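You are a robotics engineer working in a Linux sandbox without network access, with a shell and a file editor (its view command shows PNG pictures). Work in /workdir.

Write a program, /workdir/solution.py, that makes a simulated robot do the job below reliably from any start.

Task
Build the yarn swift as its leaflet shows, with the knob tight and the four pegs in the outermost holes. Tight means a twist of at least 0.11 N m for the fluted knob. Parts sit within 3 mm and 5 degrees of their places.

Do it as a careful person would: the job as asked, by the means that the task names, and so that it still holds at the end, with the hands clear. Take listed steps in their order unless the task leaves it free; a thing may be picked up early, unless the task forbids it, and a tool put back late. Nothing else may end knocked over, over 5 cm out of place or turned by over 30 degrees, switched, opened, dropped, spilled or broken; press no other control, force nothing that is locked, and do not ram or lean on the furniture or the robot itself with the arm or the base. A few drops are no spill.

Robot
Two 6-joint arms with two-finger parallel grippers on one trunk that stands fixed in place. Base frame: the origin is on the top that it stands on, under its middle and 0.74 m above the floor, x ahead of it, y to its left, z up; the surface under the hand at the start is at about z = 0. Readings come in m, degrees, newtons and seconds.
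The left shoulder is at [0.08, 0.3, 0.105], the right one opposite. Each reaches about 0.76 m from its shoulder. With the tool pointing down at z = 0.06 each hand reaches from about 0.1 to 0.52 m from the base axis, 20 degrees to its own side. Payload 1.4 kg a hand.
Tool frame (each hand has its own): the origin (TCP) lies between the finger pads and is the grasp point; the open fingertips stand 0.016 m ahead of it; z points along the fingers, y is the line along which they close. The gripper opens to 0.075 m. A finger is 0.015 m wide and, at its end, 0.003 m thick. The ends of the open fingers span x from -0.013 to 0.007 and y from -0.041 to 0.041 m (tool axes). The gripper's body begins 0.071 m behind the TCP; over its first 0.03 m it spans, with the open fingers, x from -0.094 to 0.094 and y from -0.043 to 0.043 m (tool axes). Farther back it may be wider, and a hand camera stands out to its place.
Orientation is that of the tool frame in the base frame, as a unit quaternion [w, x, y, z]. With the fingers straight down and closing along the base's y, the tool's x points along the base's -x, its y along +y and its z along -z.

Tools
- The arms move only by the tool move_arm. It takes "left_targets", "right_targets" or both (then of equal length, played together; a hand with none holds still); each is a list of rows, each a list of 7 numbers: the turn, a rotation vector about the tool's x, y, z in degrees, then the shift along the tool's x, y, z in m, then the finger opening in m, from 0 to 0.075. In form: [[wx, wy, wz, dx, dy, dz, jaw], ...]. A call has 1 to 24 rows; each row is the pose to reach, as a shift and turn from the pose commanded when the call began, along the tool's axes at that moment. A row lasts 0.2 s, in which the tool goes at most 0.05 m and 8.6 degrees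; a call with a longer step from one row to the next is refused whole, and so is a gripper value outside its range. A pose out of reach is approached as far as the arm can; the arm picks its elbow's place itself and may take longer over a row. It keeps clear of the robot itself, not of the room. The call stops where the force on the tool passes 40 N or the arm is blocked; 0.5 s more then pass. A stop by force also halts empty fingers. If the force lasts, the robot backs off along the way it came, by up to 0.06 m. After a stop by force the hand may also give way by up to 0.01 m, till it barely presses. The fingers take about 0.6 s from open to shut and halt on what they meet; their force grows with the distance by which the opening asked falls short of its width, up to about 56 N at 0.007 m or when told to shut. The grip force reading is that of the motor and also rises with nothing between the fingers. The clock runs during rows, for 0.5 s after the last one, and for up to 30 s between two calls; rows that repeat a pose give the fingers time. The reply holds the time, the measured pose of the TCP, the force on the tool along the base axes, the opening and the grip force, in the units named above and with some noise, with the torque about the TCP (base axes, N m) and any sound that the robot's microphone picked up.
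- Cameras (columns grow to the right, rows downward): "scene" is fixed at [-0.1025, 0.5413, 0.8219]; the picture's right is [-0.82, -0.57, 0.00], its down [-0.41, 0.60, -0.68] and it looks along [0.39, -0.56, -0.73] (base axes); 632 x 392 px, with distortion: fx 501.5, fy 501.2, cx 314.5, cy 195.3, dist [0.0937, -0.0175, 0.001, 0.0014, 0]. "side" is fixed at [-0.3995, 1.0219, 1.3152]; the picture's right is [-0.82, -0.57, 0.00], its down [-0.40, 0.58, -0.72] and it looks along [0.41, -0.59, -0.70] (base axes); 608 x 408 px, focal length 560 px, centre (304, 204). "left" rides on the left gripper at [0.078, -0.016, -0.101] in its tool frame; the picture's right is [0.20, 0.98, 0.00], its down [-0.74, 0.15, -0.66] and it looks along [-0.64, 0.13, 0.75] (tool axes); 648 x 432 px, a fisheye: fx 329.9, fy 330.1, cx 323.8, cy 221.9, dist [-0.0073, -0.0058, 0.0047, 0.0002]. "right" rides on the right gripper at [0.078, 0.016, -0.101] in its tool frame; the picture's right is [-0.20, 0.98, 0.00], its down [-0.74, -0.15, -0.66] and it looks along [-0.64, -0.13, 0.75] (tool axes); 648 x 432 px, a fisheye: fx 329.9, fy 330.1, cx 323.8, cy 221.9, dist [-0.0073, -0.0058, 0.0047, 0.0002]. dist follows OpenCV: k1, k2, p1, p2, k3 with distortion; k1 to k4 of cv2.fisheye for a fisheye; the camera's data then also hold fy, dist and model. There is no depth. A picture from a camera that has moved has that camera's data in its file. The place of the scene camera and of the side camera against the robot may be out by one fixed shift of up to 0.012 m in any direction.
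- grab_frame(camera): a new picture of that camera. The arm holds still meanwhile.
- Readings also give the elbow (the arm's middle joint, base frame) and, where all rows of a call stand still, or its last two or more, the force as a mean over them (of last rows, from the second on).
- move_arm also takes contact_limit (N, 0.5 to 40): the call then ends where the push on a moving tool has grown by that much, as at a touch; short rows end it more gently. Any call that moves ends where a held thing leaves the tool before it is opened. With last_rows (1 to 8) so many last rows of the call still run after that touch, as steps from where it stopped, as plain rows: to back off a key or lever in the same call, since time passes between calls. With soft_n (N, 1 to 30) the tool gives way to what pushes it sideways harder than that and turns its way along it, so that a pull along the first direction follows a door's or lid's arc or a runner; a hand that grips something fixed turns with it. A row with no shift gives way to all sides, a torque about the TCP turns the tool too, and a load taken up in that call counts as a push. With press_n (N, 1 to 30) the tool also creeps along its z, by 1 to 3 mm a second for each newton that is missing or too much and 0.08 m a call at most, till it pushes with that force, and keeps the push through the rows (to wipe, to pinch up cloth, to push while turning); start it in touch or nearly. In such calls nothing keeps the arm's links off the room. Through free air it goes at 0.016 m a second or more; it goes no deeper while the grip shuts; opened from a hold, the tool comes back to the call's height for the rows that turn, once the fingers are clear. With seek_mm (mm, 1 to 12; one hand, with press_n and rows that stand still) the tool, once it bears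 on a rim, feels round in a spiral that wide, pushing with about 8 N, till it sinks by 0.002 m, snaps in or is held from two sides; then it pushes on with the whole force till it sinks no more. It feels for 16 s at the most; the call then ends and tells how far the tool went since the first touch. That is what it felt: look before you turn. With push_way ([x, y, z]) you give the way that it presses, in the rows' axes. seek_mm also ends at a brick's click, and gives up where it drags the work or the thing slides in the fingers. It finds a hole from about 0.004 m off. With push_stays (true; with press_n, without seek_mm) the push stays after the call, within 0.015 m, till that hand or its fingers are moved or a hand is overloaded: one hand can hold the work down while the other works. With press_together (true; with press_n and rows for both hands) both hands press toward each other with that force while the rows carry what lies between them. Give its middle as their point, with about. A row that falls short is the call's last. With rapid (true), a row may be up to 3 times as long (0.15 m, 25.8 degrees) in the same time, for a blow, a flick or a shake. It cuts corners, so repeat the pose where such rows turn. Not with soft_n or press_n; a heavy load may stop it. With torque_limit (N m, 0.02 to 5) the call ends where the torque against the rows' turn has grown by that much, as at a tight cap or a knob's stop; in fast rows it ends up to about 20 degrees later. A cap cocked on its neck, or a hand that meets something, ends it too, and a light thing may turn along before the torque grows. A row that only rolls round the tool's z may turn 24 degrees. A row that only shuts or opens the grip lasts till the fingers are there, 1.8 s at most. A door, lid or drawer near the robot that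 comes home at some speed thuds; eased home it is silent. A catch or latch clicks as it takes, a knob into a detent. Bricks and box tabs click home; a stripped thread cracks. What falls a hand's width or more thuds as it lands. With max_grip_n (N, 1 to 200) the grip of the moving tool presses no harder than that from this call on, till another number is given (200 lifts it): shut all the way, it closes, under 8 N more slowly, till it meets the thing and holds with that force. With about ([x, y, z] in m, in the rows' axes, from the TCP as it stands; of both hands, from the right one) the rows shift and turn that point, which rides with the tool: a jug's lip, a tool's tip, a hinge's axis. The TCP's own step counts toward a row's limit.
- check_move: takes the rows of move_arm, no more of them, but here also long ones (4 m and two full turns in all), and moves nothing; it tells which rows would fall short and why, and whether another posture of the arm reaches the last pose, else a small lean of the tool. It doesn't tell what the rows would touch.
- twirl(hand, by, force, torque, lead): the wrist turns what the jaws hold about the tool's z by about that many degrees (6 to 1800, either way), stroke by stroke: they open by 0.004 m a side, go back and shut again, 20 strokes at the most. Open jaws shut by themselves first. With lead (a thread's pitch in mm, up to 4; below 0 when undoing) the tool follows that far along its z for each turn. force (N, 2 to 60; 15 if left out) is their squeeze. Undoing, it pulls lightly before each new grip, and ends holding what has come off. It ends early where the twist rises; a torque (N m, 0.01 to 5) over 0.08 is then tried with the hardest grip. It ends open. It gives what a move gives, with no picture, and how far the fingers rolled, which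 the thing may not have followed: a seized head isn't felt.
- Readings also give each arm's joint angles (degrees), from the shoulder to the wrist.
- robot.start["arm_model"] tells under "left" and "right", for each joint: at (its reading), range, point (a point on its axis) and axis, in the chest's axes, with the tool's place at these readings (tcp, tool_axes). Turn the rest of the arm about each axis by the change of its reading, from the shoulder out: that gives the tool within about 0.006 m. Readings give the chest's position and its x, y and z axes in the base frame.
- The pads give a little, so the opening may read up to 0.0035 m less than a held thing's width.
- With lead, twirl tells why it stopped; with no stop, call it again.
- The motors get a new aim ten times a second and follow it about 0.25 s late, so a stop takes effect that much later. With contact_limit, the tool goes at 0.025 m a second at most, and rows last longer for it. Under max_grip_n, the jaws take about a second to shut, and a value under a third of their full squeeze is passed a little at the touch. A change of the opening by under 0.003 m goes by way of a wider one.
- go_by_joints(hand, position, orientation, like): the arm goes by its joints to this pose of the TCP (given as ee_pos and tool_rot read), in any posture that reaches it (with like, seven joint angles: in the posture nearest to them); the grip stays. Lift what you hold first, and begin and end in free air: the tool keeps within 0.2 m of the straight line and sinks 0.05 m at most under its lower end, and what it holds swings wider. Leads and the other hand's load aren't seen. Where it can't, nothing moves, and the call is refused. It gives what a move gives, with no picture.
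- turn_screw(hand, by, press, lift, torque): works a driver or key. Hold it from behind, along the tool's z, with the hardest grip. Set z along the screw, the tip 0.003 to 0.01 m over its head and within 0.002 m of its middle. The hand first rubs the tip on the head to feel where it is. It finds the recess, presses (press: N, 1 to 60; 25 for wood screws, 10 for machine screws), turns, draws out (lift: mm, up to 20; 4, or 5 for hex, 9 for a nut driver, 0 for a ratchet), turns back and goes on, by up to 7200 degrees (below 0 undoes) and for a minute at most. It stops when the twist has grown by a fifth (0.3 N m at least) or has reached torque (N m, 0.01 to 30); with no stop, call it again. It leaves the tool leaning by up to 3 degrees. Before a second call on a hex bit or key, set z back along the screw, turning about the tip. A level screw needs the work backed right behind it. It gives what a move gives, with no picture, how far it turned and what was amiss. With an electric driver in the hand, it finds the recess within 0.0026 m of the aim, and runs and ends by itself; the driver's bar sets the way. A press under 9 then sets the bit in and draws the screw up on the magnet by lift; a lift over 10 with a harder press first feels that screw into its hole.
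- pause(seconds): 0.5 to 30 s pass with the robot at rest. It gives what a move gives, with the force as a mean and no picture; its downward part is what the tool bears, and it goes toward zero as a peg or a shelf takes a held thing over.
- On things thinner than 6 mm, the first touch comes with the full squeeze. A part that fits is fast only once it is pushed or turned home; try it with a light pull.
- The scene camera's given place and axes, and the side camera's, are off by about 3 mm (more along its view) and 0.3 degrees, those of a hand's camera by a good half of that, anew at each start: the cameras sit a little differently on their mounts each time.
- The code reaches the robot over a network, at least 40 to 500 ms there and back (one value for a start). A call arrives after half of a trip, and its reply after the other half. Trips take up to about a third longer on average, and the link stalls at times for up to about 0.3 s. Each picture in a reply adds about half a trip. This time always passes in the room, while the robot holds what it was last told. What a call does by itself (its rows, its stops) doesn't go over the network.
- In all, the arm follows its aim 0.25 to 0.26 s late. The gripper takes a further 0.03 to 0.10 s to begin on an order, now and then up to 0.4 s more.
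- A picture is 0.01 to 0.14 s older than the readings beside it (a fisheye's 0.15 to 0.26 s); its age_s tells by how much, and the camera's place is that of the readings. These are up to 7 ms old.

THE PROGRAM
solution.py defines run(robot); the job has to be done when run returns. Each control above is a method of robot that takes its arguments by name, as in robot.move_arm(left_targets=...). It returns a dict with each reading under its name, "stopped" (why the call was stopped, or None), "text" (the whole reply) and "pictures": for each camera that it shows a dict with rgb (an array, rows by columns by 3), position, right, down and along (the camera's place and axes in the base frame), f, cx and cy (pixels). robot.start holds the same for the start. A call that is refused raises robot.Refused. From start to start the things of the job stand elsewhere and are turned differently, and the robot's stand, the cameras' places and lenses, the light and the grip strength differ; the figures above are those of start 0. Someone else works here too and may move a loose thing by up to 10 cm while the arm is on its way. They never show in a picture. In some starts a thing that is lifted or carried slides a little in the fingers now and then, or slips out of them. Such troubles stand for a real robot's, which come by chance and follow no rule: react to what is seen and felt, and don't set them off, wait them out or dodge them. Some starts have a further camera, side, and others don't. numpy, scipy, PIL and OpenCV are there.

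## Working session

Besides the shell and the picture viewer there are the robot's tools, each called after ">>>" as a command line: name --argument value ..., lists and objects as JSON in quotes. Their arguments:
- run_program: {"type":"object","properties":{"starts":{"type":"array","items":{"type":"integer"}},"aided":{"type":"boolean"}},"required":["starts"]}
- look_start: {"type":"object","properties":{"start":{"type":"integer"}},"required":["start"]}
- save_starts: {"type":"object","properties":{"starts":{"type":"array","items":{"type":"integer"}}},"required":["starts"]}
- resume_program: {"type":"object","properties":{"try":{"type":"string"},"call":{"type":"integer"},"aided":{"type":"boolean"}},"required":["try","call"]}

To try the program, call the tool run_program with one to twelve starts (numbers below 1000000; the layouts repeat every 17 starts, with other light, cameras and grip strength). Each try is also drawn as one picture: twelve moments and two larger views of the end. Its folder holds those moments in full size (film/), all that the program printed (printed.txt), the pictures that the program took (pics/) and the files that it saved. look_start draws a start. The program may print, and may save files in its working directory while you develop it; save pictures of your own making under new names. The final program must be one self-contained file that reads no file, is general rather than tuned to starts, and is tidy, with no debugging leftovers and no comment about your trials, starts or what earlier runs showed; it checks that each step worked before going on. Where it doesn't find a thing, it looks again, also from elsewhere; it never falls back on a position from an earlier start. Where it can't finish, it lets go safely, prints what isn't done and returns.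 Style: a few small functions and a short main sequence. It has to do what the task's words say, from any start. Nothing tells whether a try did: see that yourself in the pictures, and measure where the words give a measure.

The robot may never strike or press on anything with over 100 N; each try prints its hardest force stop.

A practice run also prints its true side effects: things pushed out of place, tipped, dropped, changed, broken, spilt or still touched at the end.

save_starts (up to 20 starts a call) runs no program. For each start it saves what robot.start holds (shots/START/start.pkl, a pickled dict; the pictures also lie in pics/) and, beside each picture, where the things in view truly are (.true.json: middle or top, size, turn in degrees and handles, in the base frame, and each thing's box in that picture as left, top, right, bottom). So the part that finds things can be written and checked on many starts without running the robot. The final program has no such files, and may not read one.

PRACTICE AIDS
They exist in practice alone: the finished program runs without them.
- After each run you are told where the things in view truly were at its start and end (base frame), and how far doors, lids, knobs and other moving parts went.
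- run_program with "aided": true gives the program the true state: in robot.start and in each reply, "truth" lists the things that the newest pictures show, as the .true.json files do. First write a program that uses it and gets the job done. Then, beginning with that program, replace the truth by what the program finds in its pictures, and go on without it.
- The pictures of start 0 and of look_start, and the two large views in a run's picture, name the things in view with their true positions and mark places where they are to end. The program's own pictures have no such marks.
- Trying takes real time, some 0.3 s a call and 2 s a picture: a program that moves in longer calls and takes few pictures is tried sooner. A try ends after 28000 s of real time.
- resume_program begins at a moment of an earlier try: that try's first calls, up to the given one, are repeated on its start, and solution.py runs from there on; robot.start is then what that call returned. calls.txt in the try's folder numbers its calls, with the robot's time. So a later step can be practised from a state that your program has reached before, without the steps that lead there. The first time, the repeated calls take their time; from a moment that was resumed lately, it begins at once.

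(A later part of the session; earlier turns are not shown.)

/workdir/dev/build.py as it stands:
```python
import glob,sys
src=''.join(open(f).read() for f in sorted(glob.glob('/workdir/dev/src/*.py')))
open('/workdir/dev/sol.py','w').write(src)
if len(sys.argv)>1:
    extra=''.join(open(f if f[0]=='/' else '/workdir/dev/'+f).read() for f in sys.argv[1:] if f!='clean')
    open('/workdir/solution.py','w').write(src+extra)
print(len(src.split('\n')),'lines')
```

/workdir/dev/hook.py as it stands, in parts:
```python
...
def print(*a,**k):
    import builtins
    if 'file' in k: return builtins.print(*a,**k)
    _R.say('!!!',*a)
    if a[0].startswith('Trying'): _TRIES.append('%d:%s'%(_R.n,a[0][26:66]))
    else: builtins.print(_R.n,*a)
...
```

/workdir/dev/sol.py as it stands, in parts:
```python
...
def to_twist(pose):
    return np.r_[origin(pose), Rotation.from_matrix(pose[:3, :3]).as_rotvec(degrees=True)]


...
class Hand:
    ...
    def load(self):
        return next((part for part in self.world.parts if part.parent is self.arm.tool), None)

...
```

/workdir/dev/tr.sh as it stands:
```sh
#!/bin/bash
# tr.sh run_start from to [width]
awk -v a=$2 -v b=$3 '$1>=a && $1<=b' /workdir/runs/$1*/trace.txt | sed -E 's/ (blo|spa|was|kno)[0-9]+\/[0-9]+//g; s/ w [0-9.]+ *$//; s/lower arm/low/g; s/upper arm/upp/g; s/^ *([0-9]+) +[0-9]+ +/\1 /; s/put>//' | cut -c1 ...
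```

```bash
cd /workdir/dev; cut -c1-330 /workdir/runs/025_start5/body.txt | head -12; python - <<'E'
import re
for l in open('/workdir/runs/025_start5/body.txt'):
    print(' '.join(l.split()[:4 if l[0]=='L' else 3]), re.findall(r'rows? [\d, to-]+[^;.|]{0,90}',l)[:3] if 'every' not in l else 'ok')
E
```

```text
R 0.030 0.160 right hand would fall short: row 16, 17, 18, 19, 20, 21, 22, 23, 24 (row 16: the arm would meet the robot's body; short by 0.003 m and 0.0 degrees; no clear posture reaches the last pose from here; it does with the tool turned by [20.0, 20.0, 11.0] degrees about the base axes)
R 0.030 0.190 right hand would fall short: row 13, 14, 15, 16, 17, 18, 19, 20, 21, 22, 23, 24 (row 13: the arm would meet the robot's body; short by 0.004 m and 0.0 degrees; no clear posture reaches the last pose from here)
R 0.030 0.210 right hand would fall short: row 2, 3, 4, 5, 6, 7, 8, 9, 10, 11, 12, 13, 14, 15, 16, 17, 18, 19, 20, 21, 22, 23, 24 (row 2: the arm would meet the other arm; short by 0.008 m and 1.0 degrees; no clear posture reaches the last pose from here)
R 0.030 0.240 right hand would fall short: row 2, 3, 4, 5, 6, 7, 8, 9, 10, 11, 12, 13, 14, 15, 16, 17, 18, 19, 20, 21, 22, 23, 24 (row 2: the arm would meet the other arm; short by 0.056 m and 7.0 degrees; no clear posture reaches the last pose from here)
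R 0.060 0.160 every row is in reach
R 0.060 0.190 right hand would fall short: row 17, 18, 19, 20, 21, 22, 23, 24 (row 17: the arm would meet the robot's body; short by 0.003 m and 0.0 degrees; no clear posture reaches the last pose from here; it does with the tool turned by [21.0, 18.0, 11.0] degrees about the base axes)
R 0.060 0.210 right hand would fall short: row 13, 14, 15, 16, 17, 18, 19, 20, 21, 22, 23, 24 (row 13: the arm would meet the robot's body; short by 0.004 m and 0.0 degrees; no clear posture reaches the last pose from here)
R 0.060 0.240 right hand would fall short: row 2, 3, 4, 5, 6, 7, 8, 9, 10, 11, 12, 13, 14, 15, 16, 17, 18, 19, 20, 21, 22, 23, 24 (row 2: the arm would meet the other arm; short by 0.055 m and 7.0 degrees; no clear posture reaches the last pose from here)
R 0.085 0.160 every row is in reach
R 0.085 0.190 right hand would fall short: row 13, 14, 15, 16, 17, 18, 19, 20, 21, 22, 23, 24 (row 13: the arm would meet the robot's body; short by 0.004 m and 0.0 degrees; no clear posture reaches the last pose from here)
R 0.085 0.210 right hand would fall short: row 2, 3, 4, 5, 6, 7, 8, 9, 10, 11, 12, 13, 14, 15, 16, 17, 18, 19, 20, 21, 22, 23, 24 (row 2: the arm would meet the other arm; short by 0.011 m and 1.0 degrees; no clear posture reaches the last pose from here)
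R 0.085 0.240 right hand would fall short: row 2, 3, 4, 5, 6, 7, 8, 9, 10, 11, 12, 13, 14, 15, 16, 17, 18, 19, 20, 21, 22, 23, 24 (row 2: the arm would meet the other arm; short by 0.042 m and 5.0 degrees; no clear posture reaches the last pose from here)
R 0.030 0.160 ["row 16, 17, 18, 19, 20, 21, 22, 23, 24 (row 16: the arm would meet the robot's body"]
R 0.030 0.190 ["row 13, 14, 15, 16, 17, 18, 19, 20, 21, 22, 23, 24 (row 13: the arm would meet the robot's body"]
R 0.030 0.210 ['row 2, 3, 4, 5, 6, 7, 8, 9, 10, 11, 12, 13, 14, 15, 16, 17, 18, 19, 20, 21, 22, 23, 24 (row 2: the arm would meet the other arm']
R 0.030 0.240 ['row 2, 3, 4, 5, 6, 7, 8, 9, 10, 11, 12, 13, 14, 15, 16, 17, 18, 19, 20, 21, 22, 23, 24 (row 2: the arm would meet the other arm']
R 0.060 0.160 ok
R 0.060 0.190 ["row 17, 18, 19, 20, 21, 22, 23, 24 (row 17: the arm would meet the robot's body"]
R 0.060 0.210 ["row 13, 14, 15, 16, 17, 18, 19, 20, 21, 22, 23, 24 (row 13: the arm would meet the robot's body"]
R 0.060 0.240 ['row 2, 3, 4, 5, 6, 7, 8, 9, 10, 11, 12, 13, 14, 15, 16, 17, 18, 19, 20, 21, 22, 23, 24 (row 2: the arm would meet the other arm']
R 0.085 0.160 ok
R 0.085 0.190 ["row 13, 14, 15, 16, 17, 18, 19, 20, 21, 22, 23, 24 (row 13: the arm would meet the robot's body"]
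R 0.085 0.210 ['row 2, 3, 4, 5, 6, 7, 8, 9, 10, 11, 12, 13, 14, 15, 16, 17, 18, 19, 20, 21, 22, 23, 24 (row 2: the arm would meet the other arm']
R 0.085 0.240 ['row 2, 3, 4, 5, 6, 7, 8, 9, 10, 11, 12, 13, 14, 15, 16, 17, 18, 19, 20, 21, 22, 23, 24 (row 2: the arm would meet the other arm']
R 0.100 0.160 ["row 23, 24 (row 23: the arm would meet the robot's body"]
R 0.100 0.190 ["row 13, 14, 15, 16, 17, 18, 19, 20, 21, 22, 23, 24 (row 13: the arm would meet the robot's body"]
R 0.100 0.210 ['row 2, 3, 4, 5, 6, 7, 8, 9, 10, 11, 12, 13, 14, 15, 16, 17, 18, 19, 20, 21, 22, 23, 24 (row 2: the arm would meet the other arm']
R 0.100 0.240 ['row 2, 3, 4, 5, 6, 7, 8, 9, 10, 11, 12, 13, 14, 15, 16, 17, 18, 19, 20, 21, 22, 23, 24 (row 2: the arm would meet the other arm']
R 0.115 0.160 ["row 23, 24 (row 23: the arm would meet the robot's body"]
R 0.115 0.190 ["row 13, 14, 15, 16, 17, 18, 19, 20, 21, 22, 23, 24 (row 13: the arm would meet the robot's body"]
R 0.115 0.210 ['row 4, 5, 6, 7, 8, 9, 10, 11, 12, 13, 14, 15, 16, 17, 18, 19, 20, 21, 22, 23, 24 (row 4: the arm would meet the other arm']
R 0.115 0.240 ['row 2, 3, 4, 5, 6, 7, 8, 9, 10, 11, 12, 13, 14, 15, 16, 17, 18, 19, 20, 21, 22, 23, 24 (row 2: the arm would meet the other arm']
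R 0.130 0.160 ok
R 0.130 0.190 ["row 13, 14, 15, 16, 17, 18, 19, 20, 21, 22, 23, 24 (row 13: the arm would meet the robot's body"]
R 0.130 0.210 ['row 11, 12, 13, 14, 15, 16, 17, 18, 19, 20, 21, 22, 23, 24 (row 11: the arm would meet the other arm']
R 0.130 0.240 ['row 2, 3, 4, 5, 6, 7, 8, 9, 10, 11, 12, 13, 14, 15, 16, 17, 18, 19, 20, 21, 22, 23, 24 (row 2: the arm would meet the other arm']
R 0.150 0.160 ok
R 0.150 0.190 ok
R 0.150 0.210 ['row 16, 17, 18, 19, 20, 21, 22, 23, 24 (row 16: the arm would meet the other arm']
R 0.150 0.240 ['row 8, 9, 10, 11, 12, 13, 14, 15, 16, 17, 18, 19, 20, 21, 22, 23, 24 (row 8: the arm would meet the other arm']
L -90 0.073 0 ["row 3, 4, 5, 6, 7, 8, 9, 10, 11, 12, 13, 14, 15, 16, 17, 18, 19, 20, 21, 22, 23, 24 (row 3: the arm would meet the robot's body"]
L -90 0.073 -20 ['row 2, 3, 4, 5, 7, 8, 9, 10, 11, 12, 13, 14, 15, 16, 17, 18, 19, 20, 21, 22, 23, 24 (row 2: joint 4 at its end (1 is at the shoulder)']
L -90 0.073 -35 ['row 2, 3, 4, 5, 6, 7, 8, 10, 11, 12, 13, 14, 15, 16, 17, 18, 19, 20, 21, 22, 23, 24 (row 2: joint 4 at its end (1 is at the shoulder)']
L -90 0.090 0 ["row 6, 7, 8, 9, 10, 11, 12, 13, 14, 15, 16, 17, 18, 19, 20, 21, 22, 23, 24 (row 6: the arm would meet the robot's body"]
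L -90 0.090 -20 ['row 2, 3, 4, 11, 12, 13, 14, 15, 16, 17, 18, 19, 20, 21, 22, 23, 24 (row 2: joint 4 at its end (1 is at the shoulder)']
L -90 0.090 -35 ['row 2, 3, 4, 5, 6, 7, 8, 13, 14, 15, 16, 17, 18, 19, 20, 21, 22, 23, 24 (row 2: joint 4 at its end (1 is at the shoulder)']
L -90 0.110 0 ["row 9, 10, 11, 12, 13, 14, 15, 16, 17, 18, 19, 20, 21, 22, 23, 24 (row 9: the arm would meet the robot's body"]
L -90 0.110 -20 ['row 2, 3, 19, 20, 21, 22, 23, 24 (row 2: joint 4 at its end (1 is at the shoulder)']
L -90 0.110 -35 ['row 2, 3, 4, 5, 6, 7, 8, 17, 22, 23, 24 (row 2: joint 4 at its end (1 is at the shoulder)']
L -70 0.073 0 ["row 3, 4, 5, 6, 7, 8, 9, 10, 11, 12, 13, 14, 15, 16, 17, 18, 19, 20, 21, 22, 23, 24 (row 3: the arm would meet the robot's body"]
L -70 0.073 -20 ['row 2, 3, 4, 5, 6, 7, 8, 9, 10, 11, 12, 13, 14, 15, 16, 17, 18, 19, 20, 21, 22, 23, 24 (row 2: joint 4 at its end (1 is at the shoulder)']
L -70 0.073 -35 ['row 2, 3, 4, 5, 6, 7, 8, 9, 10, 11, 12, 13, 14, 15, 16, 17, 18, 19, 20, 21, 22, 23, 24 (row 2: joint 4 at its end (1 is at the shoulder)']
L -70 0.090 0 ["row 5, 6, 7, 8, 9, 10, 11, 12, 13, 14, 15, 16, 17, 18, 19, 20, 21, 22, 23, 24 (row 5: the arm would meet the robot's body"]
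L -70 0.090 -20 ['row 2, 3, 4, 11, 12, 13, 14, 15, 16, 17, 18, 19, 20, 21, 22, 23, 24 (row 2: joint 4 at its end (1 is at the shoulder)']
L -70 0.090 -35 ['row 2, 3, 4, 5, 6, 7, 8, 13, 14, 15, 16, 17, 18, 19, 20, 21, 22, 23, 24 (row 2: joint 4 at its end (1 is at the shoulder)']
L -70 0.110 0 ["row 10, 11, 12, 13, 14, 15, 16, 17, 18, 19, 20, 21, 22, 23, 24 (row 10: the arm would meet the robot's body"]
L -70 0.110 -20 ['row 2, 3, 14, 15, 16, 17, 18, 19, 20, 21, 22, 23, 24 (row 2: joint 4 at its end (1 is at the shoulder)']
L -70 0.110 -35 ['row 2, 3, 4, 5, 6, 7, 8, 14, 15, 16, 17, 18, 19, 20, 21, 22, 23, 24 (row 2: joint 4 at its end (1 is at the shoulder)']
L -45 0.073 0 ["row 2, 3, 4, 5, 6, 7, 8, 9, 10, 11, 12, 13, 14, 15, 16, 17, 18, 19, 20, 21, 22, 23, 24 (row 2: the arm would meet the robot's body"]
L -45 0.073 -20 ['row 2, 3, 4, 6, 7, 8, 9, 10, 11, 12, 13, 14, 15, 16, 17, 18, 19, 20, 21, 22, 23, 24 (row 2: joint 4 at its end (1 is at the shoulder)']
L -45 0.073 -35 ['row 2, 3, 4, 5, 6, 7, 8, 10, 11, 12, 13, 14, 15, 16, 17, 18, 19, 20, 21, 22, 23, 24 (row 2: joint 4 at its end (1 is at the shoulder)']
L -45 0.090 0 ["row 5, 6, 7, 8, 9, 10, 11, 12, 13, 14, 15, 16, 17, 18, 19, 20, 21, 22, 23, 24 (row 5: the arm would meet the robot's body"]
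L -45 0.090 -20 ['row 2, 3, 11, 12, 13, 14, 15, 16, 17, 18, 19, 20, 21, 22, 23, 24 (row 2: joint 4 at its end (1 is at the shoulder)']
L -45 0.090 -35 ['row 2, 3, 4, 5, 6, 7, 8, 13, 14, 15, 16, 17, 18, 19, 20, 21, 22, 23, 24 (row 2: joint 4 at its end (1 is at the shoulder)']
L -45 0.110 0 ["row 9, 10, 11, 12, 13, 14, 15, 16, 17, 18, 19, 20, 21, 22, 23, 24 (row 9: the arm would meet the robot's body"]
L -45 0.110 -20 ['row 2, 19, 20, 21, 22, 23, 24 (row 2: joint 4 at its end (1 is at the shoulder)']
L -45 0.110 -35 ['row 2, 3, 4, 5, 6, 7, 8 (row 2: joint 4 at its end (1 is at the shoulder)']
L -17 0.073 0 ["row 3, 4, 5, 6, 7, 8, 9, 10, 11, 12, 13, 14, 15, 16, 17, 18, 19, 20, 21, 22, 23, 24 (row 3: the arm would meet the robot's body"]
L -17 0.073 -20 ['row 2, 3, 4, 6, 7, 8, 9, 10, 11, 12, 13, 14, 15, 16, 17, 18, 19, 20, 21, 22, 23, 24 (row 2: joint 4 at its end (1 is at the shoulder)']
L -17 0.073 -35 ['row 2, 3, 4, 5, 6, 7, 8, 9, 10, 11, 12, 13, 14, 15, 16, 17, 18, 19, 20, 21, 22, 23, 24 (row 2: joint 4 at its end (1 is at the shoulder)']
L -17 0.090 0 ["row 5, 6, 7, 8, 9, 10, 11, 12, 13, 14, 15, 16, 17, 18, 19, 20, 21, 22, 23, 24 (row 5: the arm would meet the robot's body"]
L -17 0.090 -20 ['row 2, 3, 10, 11, 12, 13, 14, 15, 16, 17, 18, 19, 20, 21, 22, 23, 24 (row 2: joint 4 at its end (1 is at the shoulder)']
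L -17 0.090 -35 ['row 2, 3, 4, 5, 6, 7, 8, 22, 23, 24 (row 2: joint 4 at its end (1 is at the shoulder)']
L -17 0.110 0 ["row 9, 10, 11, 12, 13, 14, 15, 16, 17, 18, 19, 20, 21, 22, 23, 24 (row 9: the arm would meet the robot's body"]
L -17 0.110 -20 ['row 2, 19, 20, 21, 22, 23, 24 (row 2: joint 4 at its end (1 is at the shoulder)']
L -17 0.110 -35 ['row 2, 3, 4, 5, 6, 7, 8 (row 2: joint 4 at its end (1 is at the shoulder)']
```

```bash
cd /workdir/dev; export OMP_NUM_THREADS=1 OPENBLAS_NUM_THREADS=1; cat t_show.py t_miss.py; for s in 51 54 56; do grep -E 'FIND foot' /workdir/runs/023_start$s/trace.txt | cut -c1-100 | head -8; done; tail -qn1 /workdir/runs/023*/printed.txt | cut -c1-50,150-; python - <<'E'
from off import *
for s in range(0,17,3):
    W=pickle.load(open(f'/tmp/w{s}.pkl','rb')); print(s,[np.round(1000*to_twist(a.base.offset)[:3]) for a in W.arms])
E
./tr.sh 023_start52 136 140 150;  ./tr.sh 023_start54 332 335 150; ./tr.sh 023_start60 174 177 150
```

```text
from replay import *
m=module('sol.py'); run=glob.glob('/workdir/runs/'+sys.argv[1]+'*')[0]; ims=[]; k=float(sys.argv[3]) if len(sys.argv)>3 else 1
for n in eval(sys.argv[2]):
    W,v,rgb,truth=state(run,n,m); T=m.digest(W.belief,v,W.known(),W.known()); im=draw(v,rgb,T,k)
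    if len(sys.argv)>4: x0,y0,x1,y1=[int(k*a) for a in eval(sys.argv[4])]; im=im[y0:y1,x0:x1].copy()
    cv2.putText(im,str(n),(5,20),0,0.7,(255,0,255),2); ims.append(im)
save('/tmp/s.png',grid(ims,2))
from replay import *
m=module('sol.py')
for a in sys.argv[1:]:
  run=glob.glob('/workdir/runs/'+a+'*')[0]; S=pickle.load(open(run+'/snaps.pkl','rb'))
  for n in sorted(S)[12:60]:
    W,v,rgb,truth=state(run,n,m); T=m.digest(W.belief,v,W.known(),W.known()); cam=m.origin(v.arm.camera.pose)
    for t in m.of_part(T,W.foot):
        d=np.linalg.norm(t.points-cam,axis=1); z=t.points[:,2]
        f=t.found
        if f.sum()>10 and d.mean()<0.2: print(n,'d %.2f'%d.mean(),'share %.2f'%t.agrees().mean(),'found %.2f'%f.mean(),'px %.1f sd %.1f'%(np.median(t.misses[f]),t.misses[f].std()),'by z',' '.join('%.1f'%np.median((t.misses*d/0.33)[f&(z>=lo)&(z<hi)]) if (f&(z>=lo)&(z<hi)).sum()>3 else '-' for lo,hi in ((-1,0.008),(0.008,0.0205),(0.0205,0.023),(0.023,0.0245),(0.0245,1))))
 28    43   FIND foot True 12 [0.89] [281.6 -149.9 -0.0]
125   227   FIND foot False 1 [0.18] [278.8 -149.2 0.6]
127   232   FIND foot False 2 [0.25] [279.7 -149.4 0.6]
129   240   FIND foot False 3 [0.39] [279.7 -149.4 0.6]
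131   246   FIND foot False 4 [0.44 0.44] [279.5 -149.2 0.6]
133   255   FIND foot False 5 [0.52 0.52] [279.6 -149.3 0.6]
135   261   FIND foot False 6 [0.51 0.52] [279.6 -149.3 0.6]
137   269   FIND foot True 7 [0.00 0.57 0.57] [278.5 -151.0 -0.1]
 28    50   FIND foot True 12 [0.90] [345.7 15.1 -0.0]
208   450   FIND foot False 1 [0.00 0.12] [343.3 -1.0 0.1]
210   455   FIND foot False 2 [0.00 0.28] [342.8 -0.8 0.1]
212   461   FIND foot False 3 [0.33 0.00 0.39] [342.8 -0.9 0.1]
214   468   FIND foot True 4 [0.32 0.59 0.00 0.59] [341.9 -2.0 -0.1]
224   488   FIND foot False 1 [0.00 0.05 0.35] [345.6 -1.1 -0.2]
226   493   FIND foot False 2 [0.00 0.44] [345.9 -0.9 -0.2]
228   498   FIND foot False 3 [0.21 0.00 0.44] [345.3 -0.5 -0.2]
 28    40   FIND foot True 12 [0.86] [260.2 -30.3 -0.0]
163   283   FIND foot False 1 [0.08] [245.3 -40.5 0.5]
165   290   FIND foot False 2 [0.00 0.00 0.23 0.00 0.00 0.00 0.00 0.22] [249.3 -42.0 0.5]
167   301   FIND foot False 3 [0.07 0.32 0.00 0.00 0.00 0.00 0.00 0.31] [249.4 -42.1 0.5]
169   311   FIND foot False 4 [0.40 0.09 0.00 0.40] [249.4 -41.9 0.6]
171   318   FIND foot False 5 [0.39 0.09 0.40] [249.4 -41.9 0.6]
173   324   FIND foot False 6 [0.39 0.07 0.40] [249.4 -42.0 0.6]
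175   334   FIND foot False 7 [0.45 0.05 0.46] [249.7 -42.0 0.6]
707 retries 22 137:foot had to be looked for. 161:
158 retries 1 141:foot had to be looked for. calls
507 retries 0 calls 507 sim 962 real 1660
620 retries 6 163:upper arm does not go down. 192:
423 retries 12 98:left arm was stopped (stopped in7
180 retries 1 177:knob is not where it was. calls 
0 [array([ 8.,  2., -7.]), array([14., -7., -6.])]
3 [array([-18.,   1.,  -1.]), array([-5.,  2., -1.])]
6 [array([-20.,  -2.,  -1.]), array([-11.,  -3.,  -2.])]
9 [array([-8.,  0., -8.]), array([ 9., -2., -6.])]
12 [array([-22.,  -2.,   1.]), array([ 9.,  2., -4.])]
15 [array([  6.,   3., -12.]), array([ 5.,  0., -6.])]
136 r pick>settle 4 tcp [253.2 -532.0 62.2] lag [-0.1 -0.6 -0.3 -0.0 0.2 0.1] miss [-1.7 1.6 -5.5]
137 LOOK pick foo80/40 low17/40 upp*91/87 guess 0 1.08 inhand [34.6 -0.2 11.0] upp err [-4.1 -1.0 -0.6] tilt 0.9/1 yaw -0.4
137 === PUT upp right [373.2 -371.6 48.3] posture [-9.23 0.35 0.07 39.22 10.02 0.48]
138 r travel 16 tcp [399.1 -355.7 119.4] lag [0.1 0.1 -0.7 0.3 -0.0 -0.3] miss [-2.1 -0.1 -3.9]
139 LOOK align foo4/40 low1/115 upp*79/72 peg100/40 guess 9 0.67 inhand [35.9 0.6 4.1] off [-4.3 -0.7 60.2] upp err [-3.8 -1.8 1.1] tilt 7.9/8 yaw -0.
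139 FIND foot False 1 [0.24] [372.9 -371.5 1.0]
140 r search>travel 13 tcp [291.4 -368.6 171.7] lag [-0.1 -0.6 0.7 3.9 3.0 9.3] miss [16.4 -19.4 2.6] w 33.8  the right upp leant on something, up to 
332 r pick>settle 6 tcp [153.6 150.5 67.0] lag [-0.1 -0.0 -0.2 -0.0 0.1 -0.1] miss [-0.4 -0.5 -0.7]
333 LOOK pick low85/107 was*80/47 peg0/77 peg0/58 peg10/40 guess 0 0.97 inhand [2.7 0.0 17.9] washer err [-1.9 0.2 0.2] tilt 0.1/0
333 === PUT washer right [340.9 -3.0 67.6] posture [46.56 0.41 0.09 28.16 10.27 -0.25]
334 r travel 16 tcp [341.1 -1.8 122.2] lag [-0.2 -0.2 -0.1 0.2 0.1 0.1] miss [-0.4 1.5 -1.4]
335 LOOK align foo2/40 low67/121 upp1/50 was*92/55 peg1/61 peg3/28 guess 0 1.02 inhand [3.2 0.1 17.5] off [-3.7 -2.0 37.0] washer err [-3.2 -1.4 0.7] 
335 FIND foot True 1 [0.89] [375.5 -26.2 -0.2]
335 !!! Trying again, because the foot is not where it was.
174 l rise 5 tcp [350.5 216.7 121.3] lag [-0.1 -0.1 -0.4 0.2 -0.1 -0.1] miss [-0.6 0.9 -2.6]
175 LOOK check_seat foo93/40 low99/98 upp97/40 peg100/40 peg100/63 peg99/67 peg100/65 washer err [0.9 -0.7 0.1] tilt 0.8/0 foot err [1.0 -1.1 -0.1] ti
175 === PICK knob left [223.3 266.3 -0.6] posture [-11.64 0.17 0.02 44.79 19.91 0.00]
176 l pick>travel 12 tcp [224.3 267.5 69.8] lag [-0.7 0.2 0.0 0.3 0.6 -0.6] miss [1.2 0.3 0.5]
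177 LOOK pick foo21/40 low98/60 upp90/54 peg100/27 peg100/31 peg100/34 knob err [93.3 -12.7 -0.6] tilt 0.1/0
177 FIND knob True 1 [0.89] [130.4 276.9 -0.0]
177 !!! Trying again, because the knob is not where it was.
```

```bash
cd /workdir/dev; export OMP_NUM_THREADS=1 OPENBLAS_NUM_THREADS=1; python build.py; python t_miss.py 023_start51 023_start54 2>&1 | head -60; rm -f /tmp/s.png; python t_show.py 023_start51 "[123,125]" 1.2
```

```text
1755 lines
51 d 0.19 share 1.00 found 1.00 px 1.0 sd 0.2 by z - 0.5 0.6 - -
53 d 0.18 share 1.00 found 1.00 px 0.9 sd 0.3 by z - 0.4 0.5 0.5 -
55 d 0.17 share 1.00 found 1.00 px 0.9 sd 0.3 by z - 0.3 0.5 0.4 -
57 d 0.15 share 1.00 found 1.00 px 0.7 sd 0.2 by z - 0.2 0.4 0.3 0.3
85 d 0.18 share 1.00 found 1.00 px 0.4 sd 0.2 by z - - 0.2 0.2 -
87 d 0.17 share 1.00 found 1.00 px 0.5 sd 0.2 by z - - 0.2 0.2 0.2
89 d 0.16 share 1.00 found 1.00 px -0.1 sd 0.3 by z - - -0.1 0.0 -0.2
121 d 0.19 share 0.81 found 1.00 px 1.3 sd 0.2 by z - - 0.8 0.7 -
123 d 0.18 share 0.45 found 1.00 px 1.5 sd 0.3 by z - - 0.8 0.9 -
125 d 0.16 share 0.19 found 1.00 px 1.7 sd 0.4 by z - - 0.8 0.9 -
146 d 0.19 share 0.66 found 1.00 px 1.2 sd 0.4 by z - 0.6 0.7 0.6 -
148 d 0.18 share 0.67 found 1.00 px 1.4 sd 0.5 by z - 1.2 0.7 0.8 -
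150 d 0.18 share 0.67 found 1.00 px 1.3 sd 0.4 by z - 1.1 0.7 0.8 -
153 d 0.16 share 0.29 found 1.00 px 1.8 sd 0.3 by z - 0.7 0.9 1.0 -
46 d 0.20 share 1.00 found 1.00 px 0.2 sd 0.3 by z - 0.1 0.3 0.1 -
48 d 0.18 share 1.00 found 1.00 px 0.2 sd 0.4 by z - 0.1 0.2 0.1 -
50 d 0.17 share 0.96 found 1.00 px 0.1 sd 0.6 by z - 0.0 0.1 -0.1 -0.1
52 d 0.16 share 0.91 found 0.97 px -0.0 sd 0.8 by z - -0.1 0.1 -0.1 -0.3
54 d 0.15 share 0.81 found 0.88 px -0.4 sd 0.7 by z - -0.2 0.0 -0.1 -0.3
72 d 0.19 share 1.00 found 1.00 px -0.0 sd 0.2 by z - - - - -0.0
74 d 0.19 share 1.00 found 1.00 px -0.0 sd 0.1 by z - - - - -0.0
78 d 0.19 share 1.00 found 1.00 px -0.0 sd 0.1 by z - - - - -0.0
81 d 0.19 share 1.00 found 1.00 px -0.0 sd 0.2 by z - - - - -0.0
83 d 0.19 share 1.00 found 1.00 px -0.0 sd 0.2 by z - 0.1 0.0 -0.1 -0.1
111 d 0.19 share 1.00 found 1.00 px 0.6 sd 0.1 by z - 0.3 0.4 0.3 -
113 d 0.18 share 1.00 found 1.00 px 0.7 sd 0.2 by z - 0.2 0.4 0.4 -
115 d 0.17 share 1.00 found 1.00 px 0.3 sd 0.2 by z - 0.2 0.2 0.2 -
117 d 0.17 share 1.00 found 1.00 px 0.3 sd 0.1 by z - 0.1 0.2 0.2 -
146 d 0.19 share 0.50 found 1.00 px 1.5 sd 0.2 by z - 0.6 0.7 1.0 -
148 d 0.18 share 0.53 found 1.00 px 1.5 sd 0.3 by z - 0.5 0.8 1.0 -
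150 d 0.17 share 0.54 found 1.00 px 1.5 sd 0.3 by z - 0.5 0.8 0.9 -
153 d 0.17 share 0.79 found 1.00 px 1.4 sd 0.4 by z - 0.5 0.7 0.9 -
156 d 0.17 share 0.88 found 1.00 px 1.3 sd 0.4 by z - 0.6 0.7 0.8 -
159 d 0.17 share 0.90 found 1.00 px 1.2 sd 0.5 by z - 0.5 0.6 0.7 -
162 d 0.17 share 0.90 found 0.97 px 1.2 sd 0.5 by z - 0.6 0.6 0.7 -
175 d 0.19 share 1.00 found 1.00 px 1.1 sd 0.2 by z - 0.6 0.6 0.6 -
177 d 0.17 share 0.84 found 1.00 px 1.3 sd 0.4 by z - 0.6 0.7 0.7 -
179 d 0.17 share 0.88 found 1.00 px 1.3 sd 0.5 by z - 0.6 0.7 0.6 -
182 d 0.17 share 0.92 found 1.00 px 1.2 sd 0.4 by z - 0.6 0.6 0.7 -
185 d 0.17 share 0.92 found 1.00 px 1.1 sd 0.5 by z - 0.6 0.6 0.6 -
```

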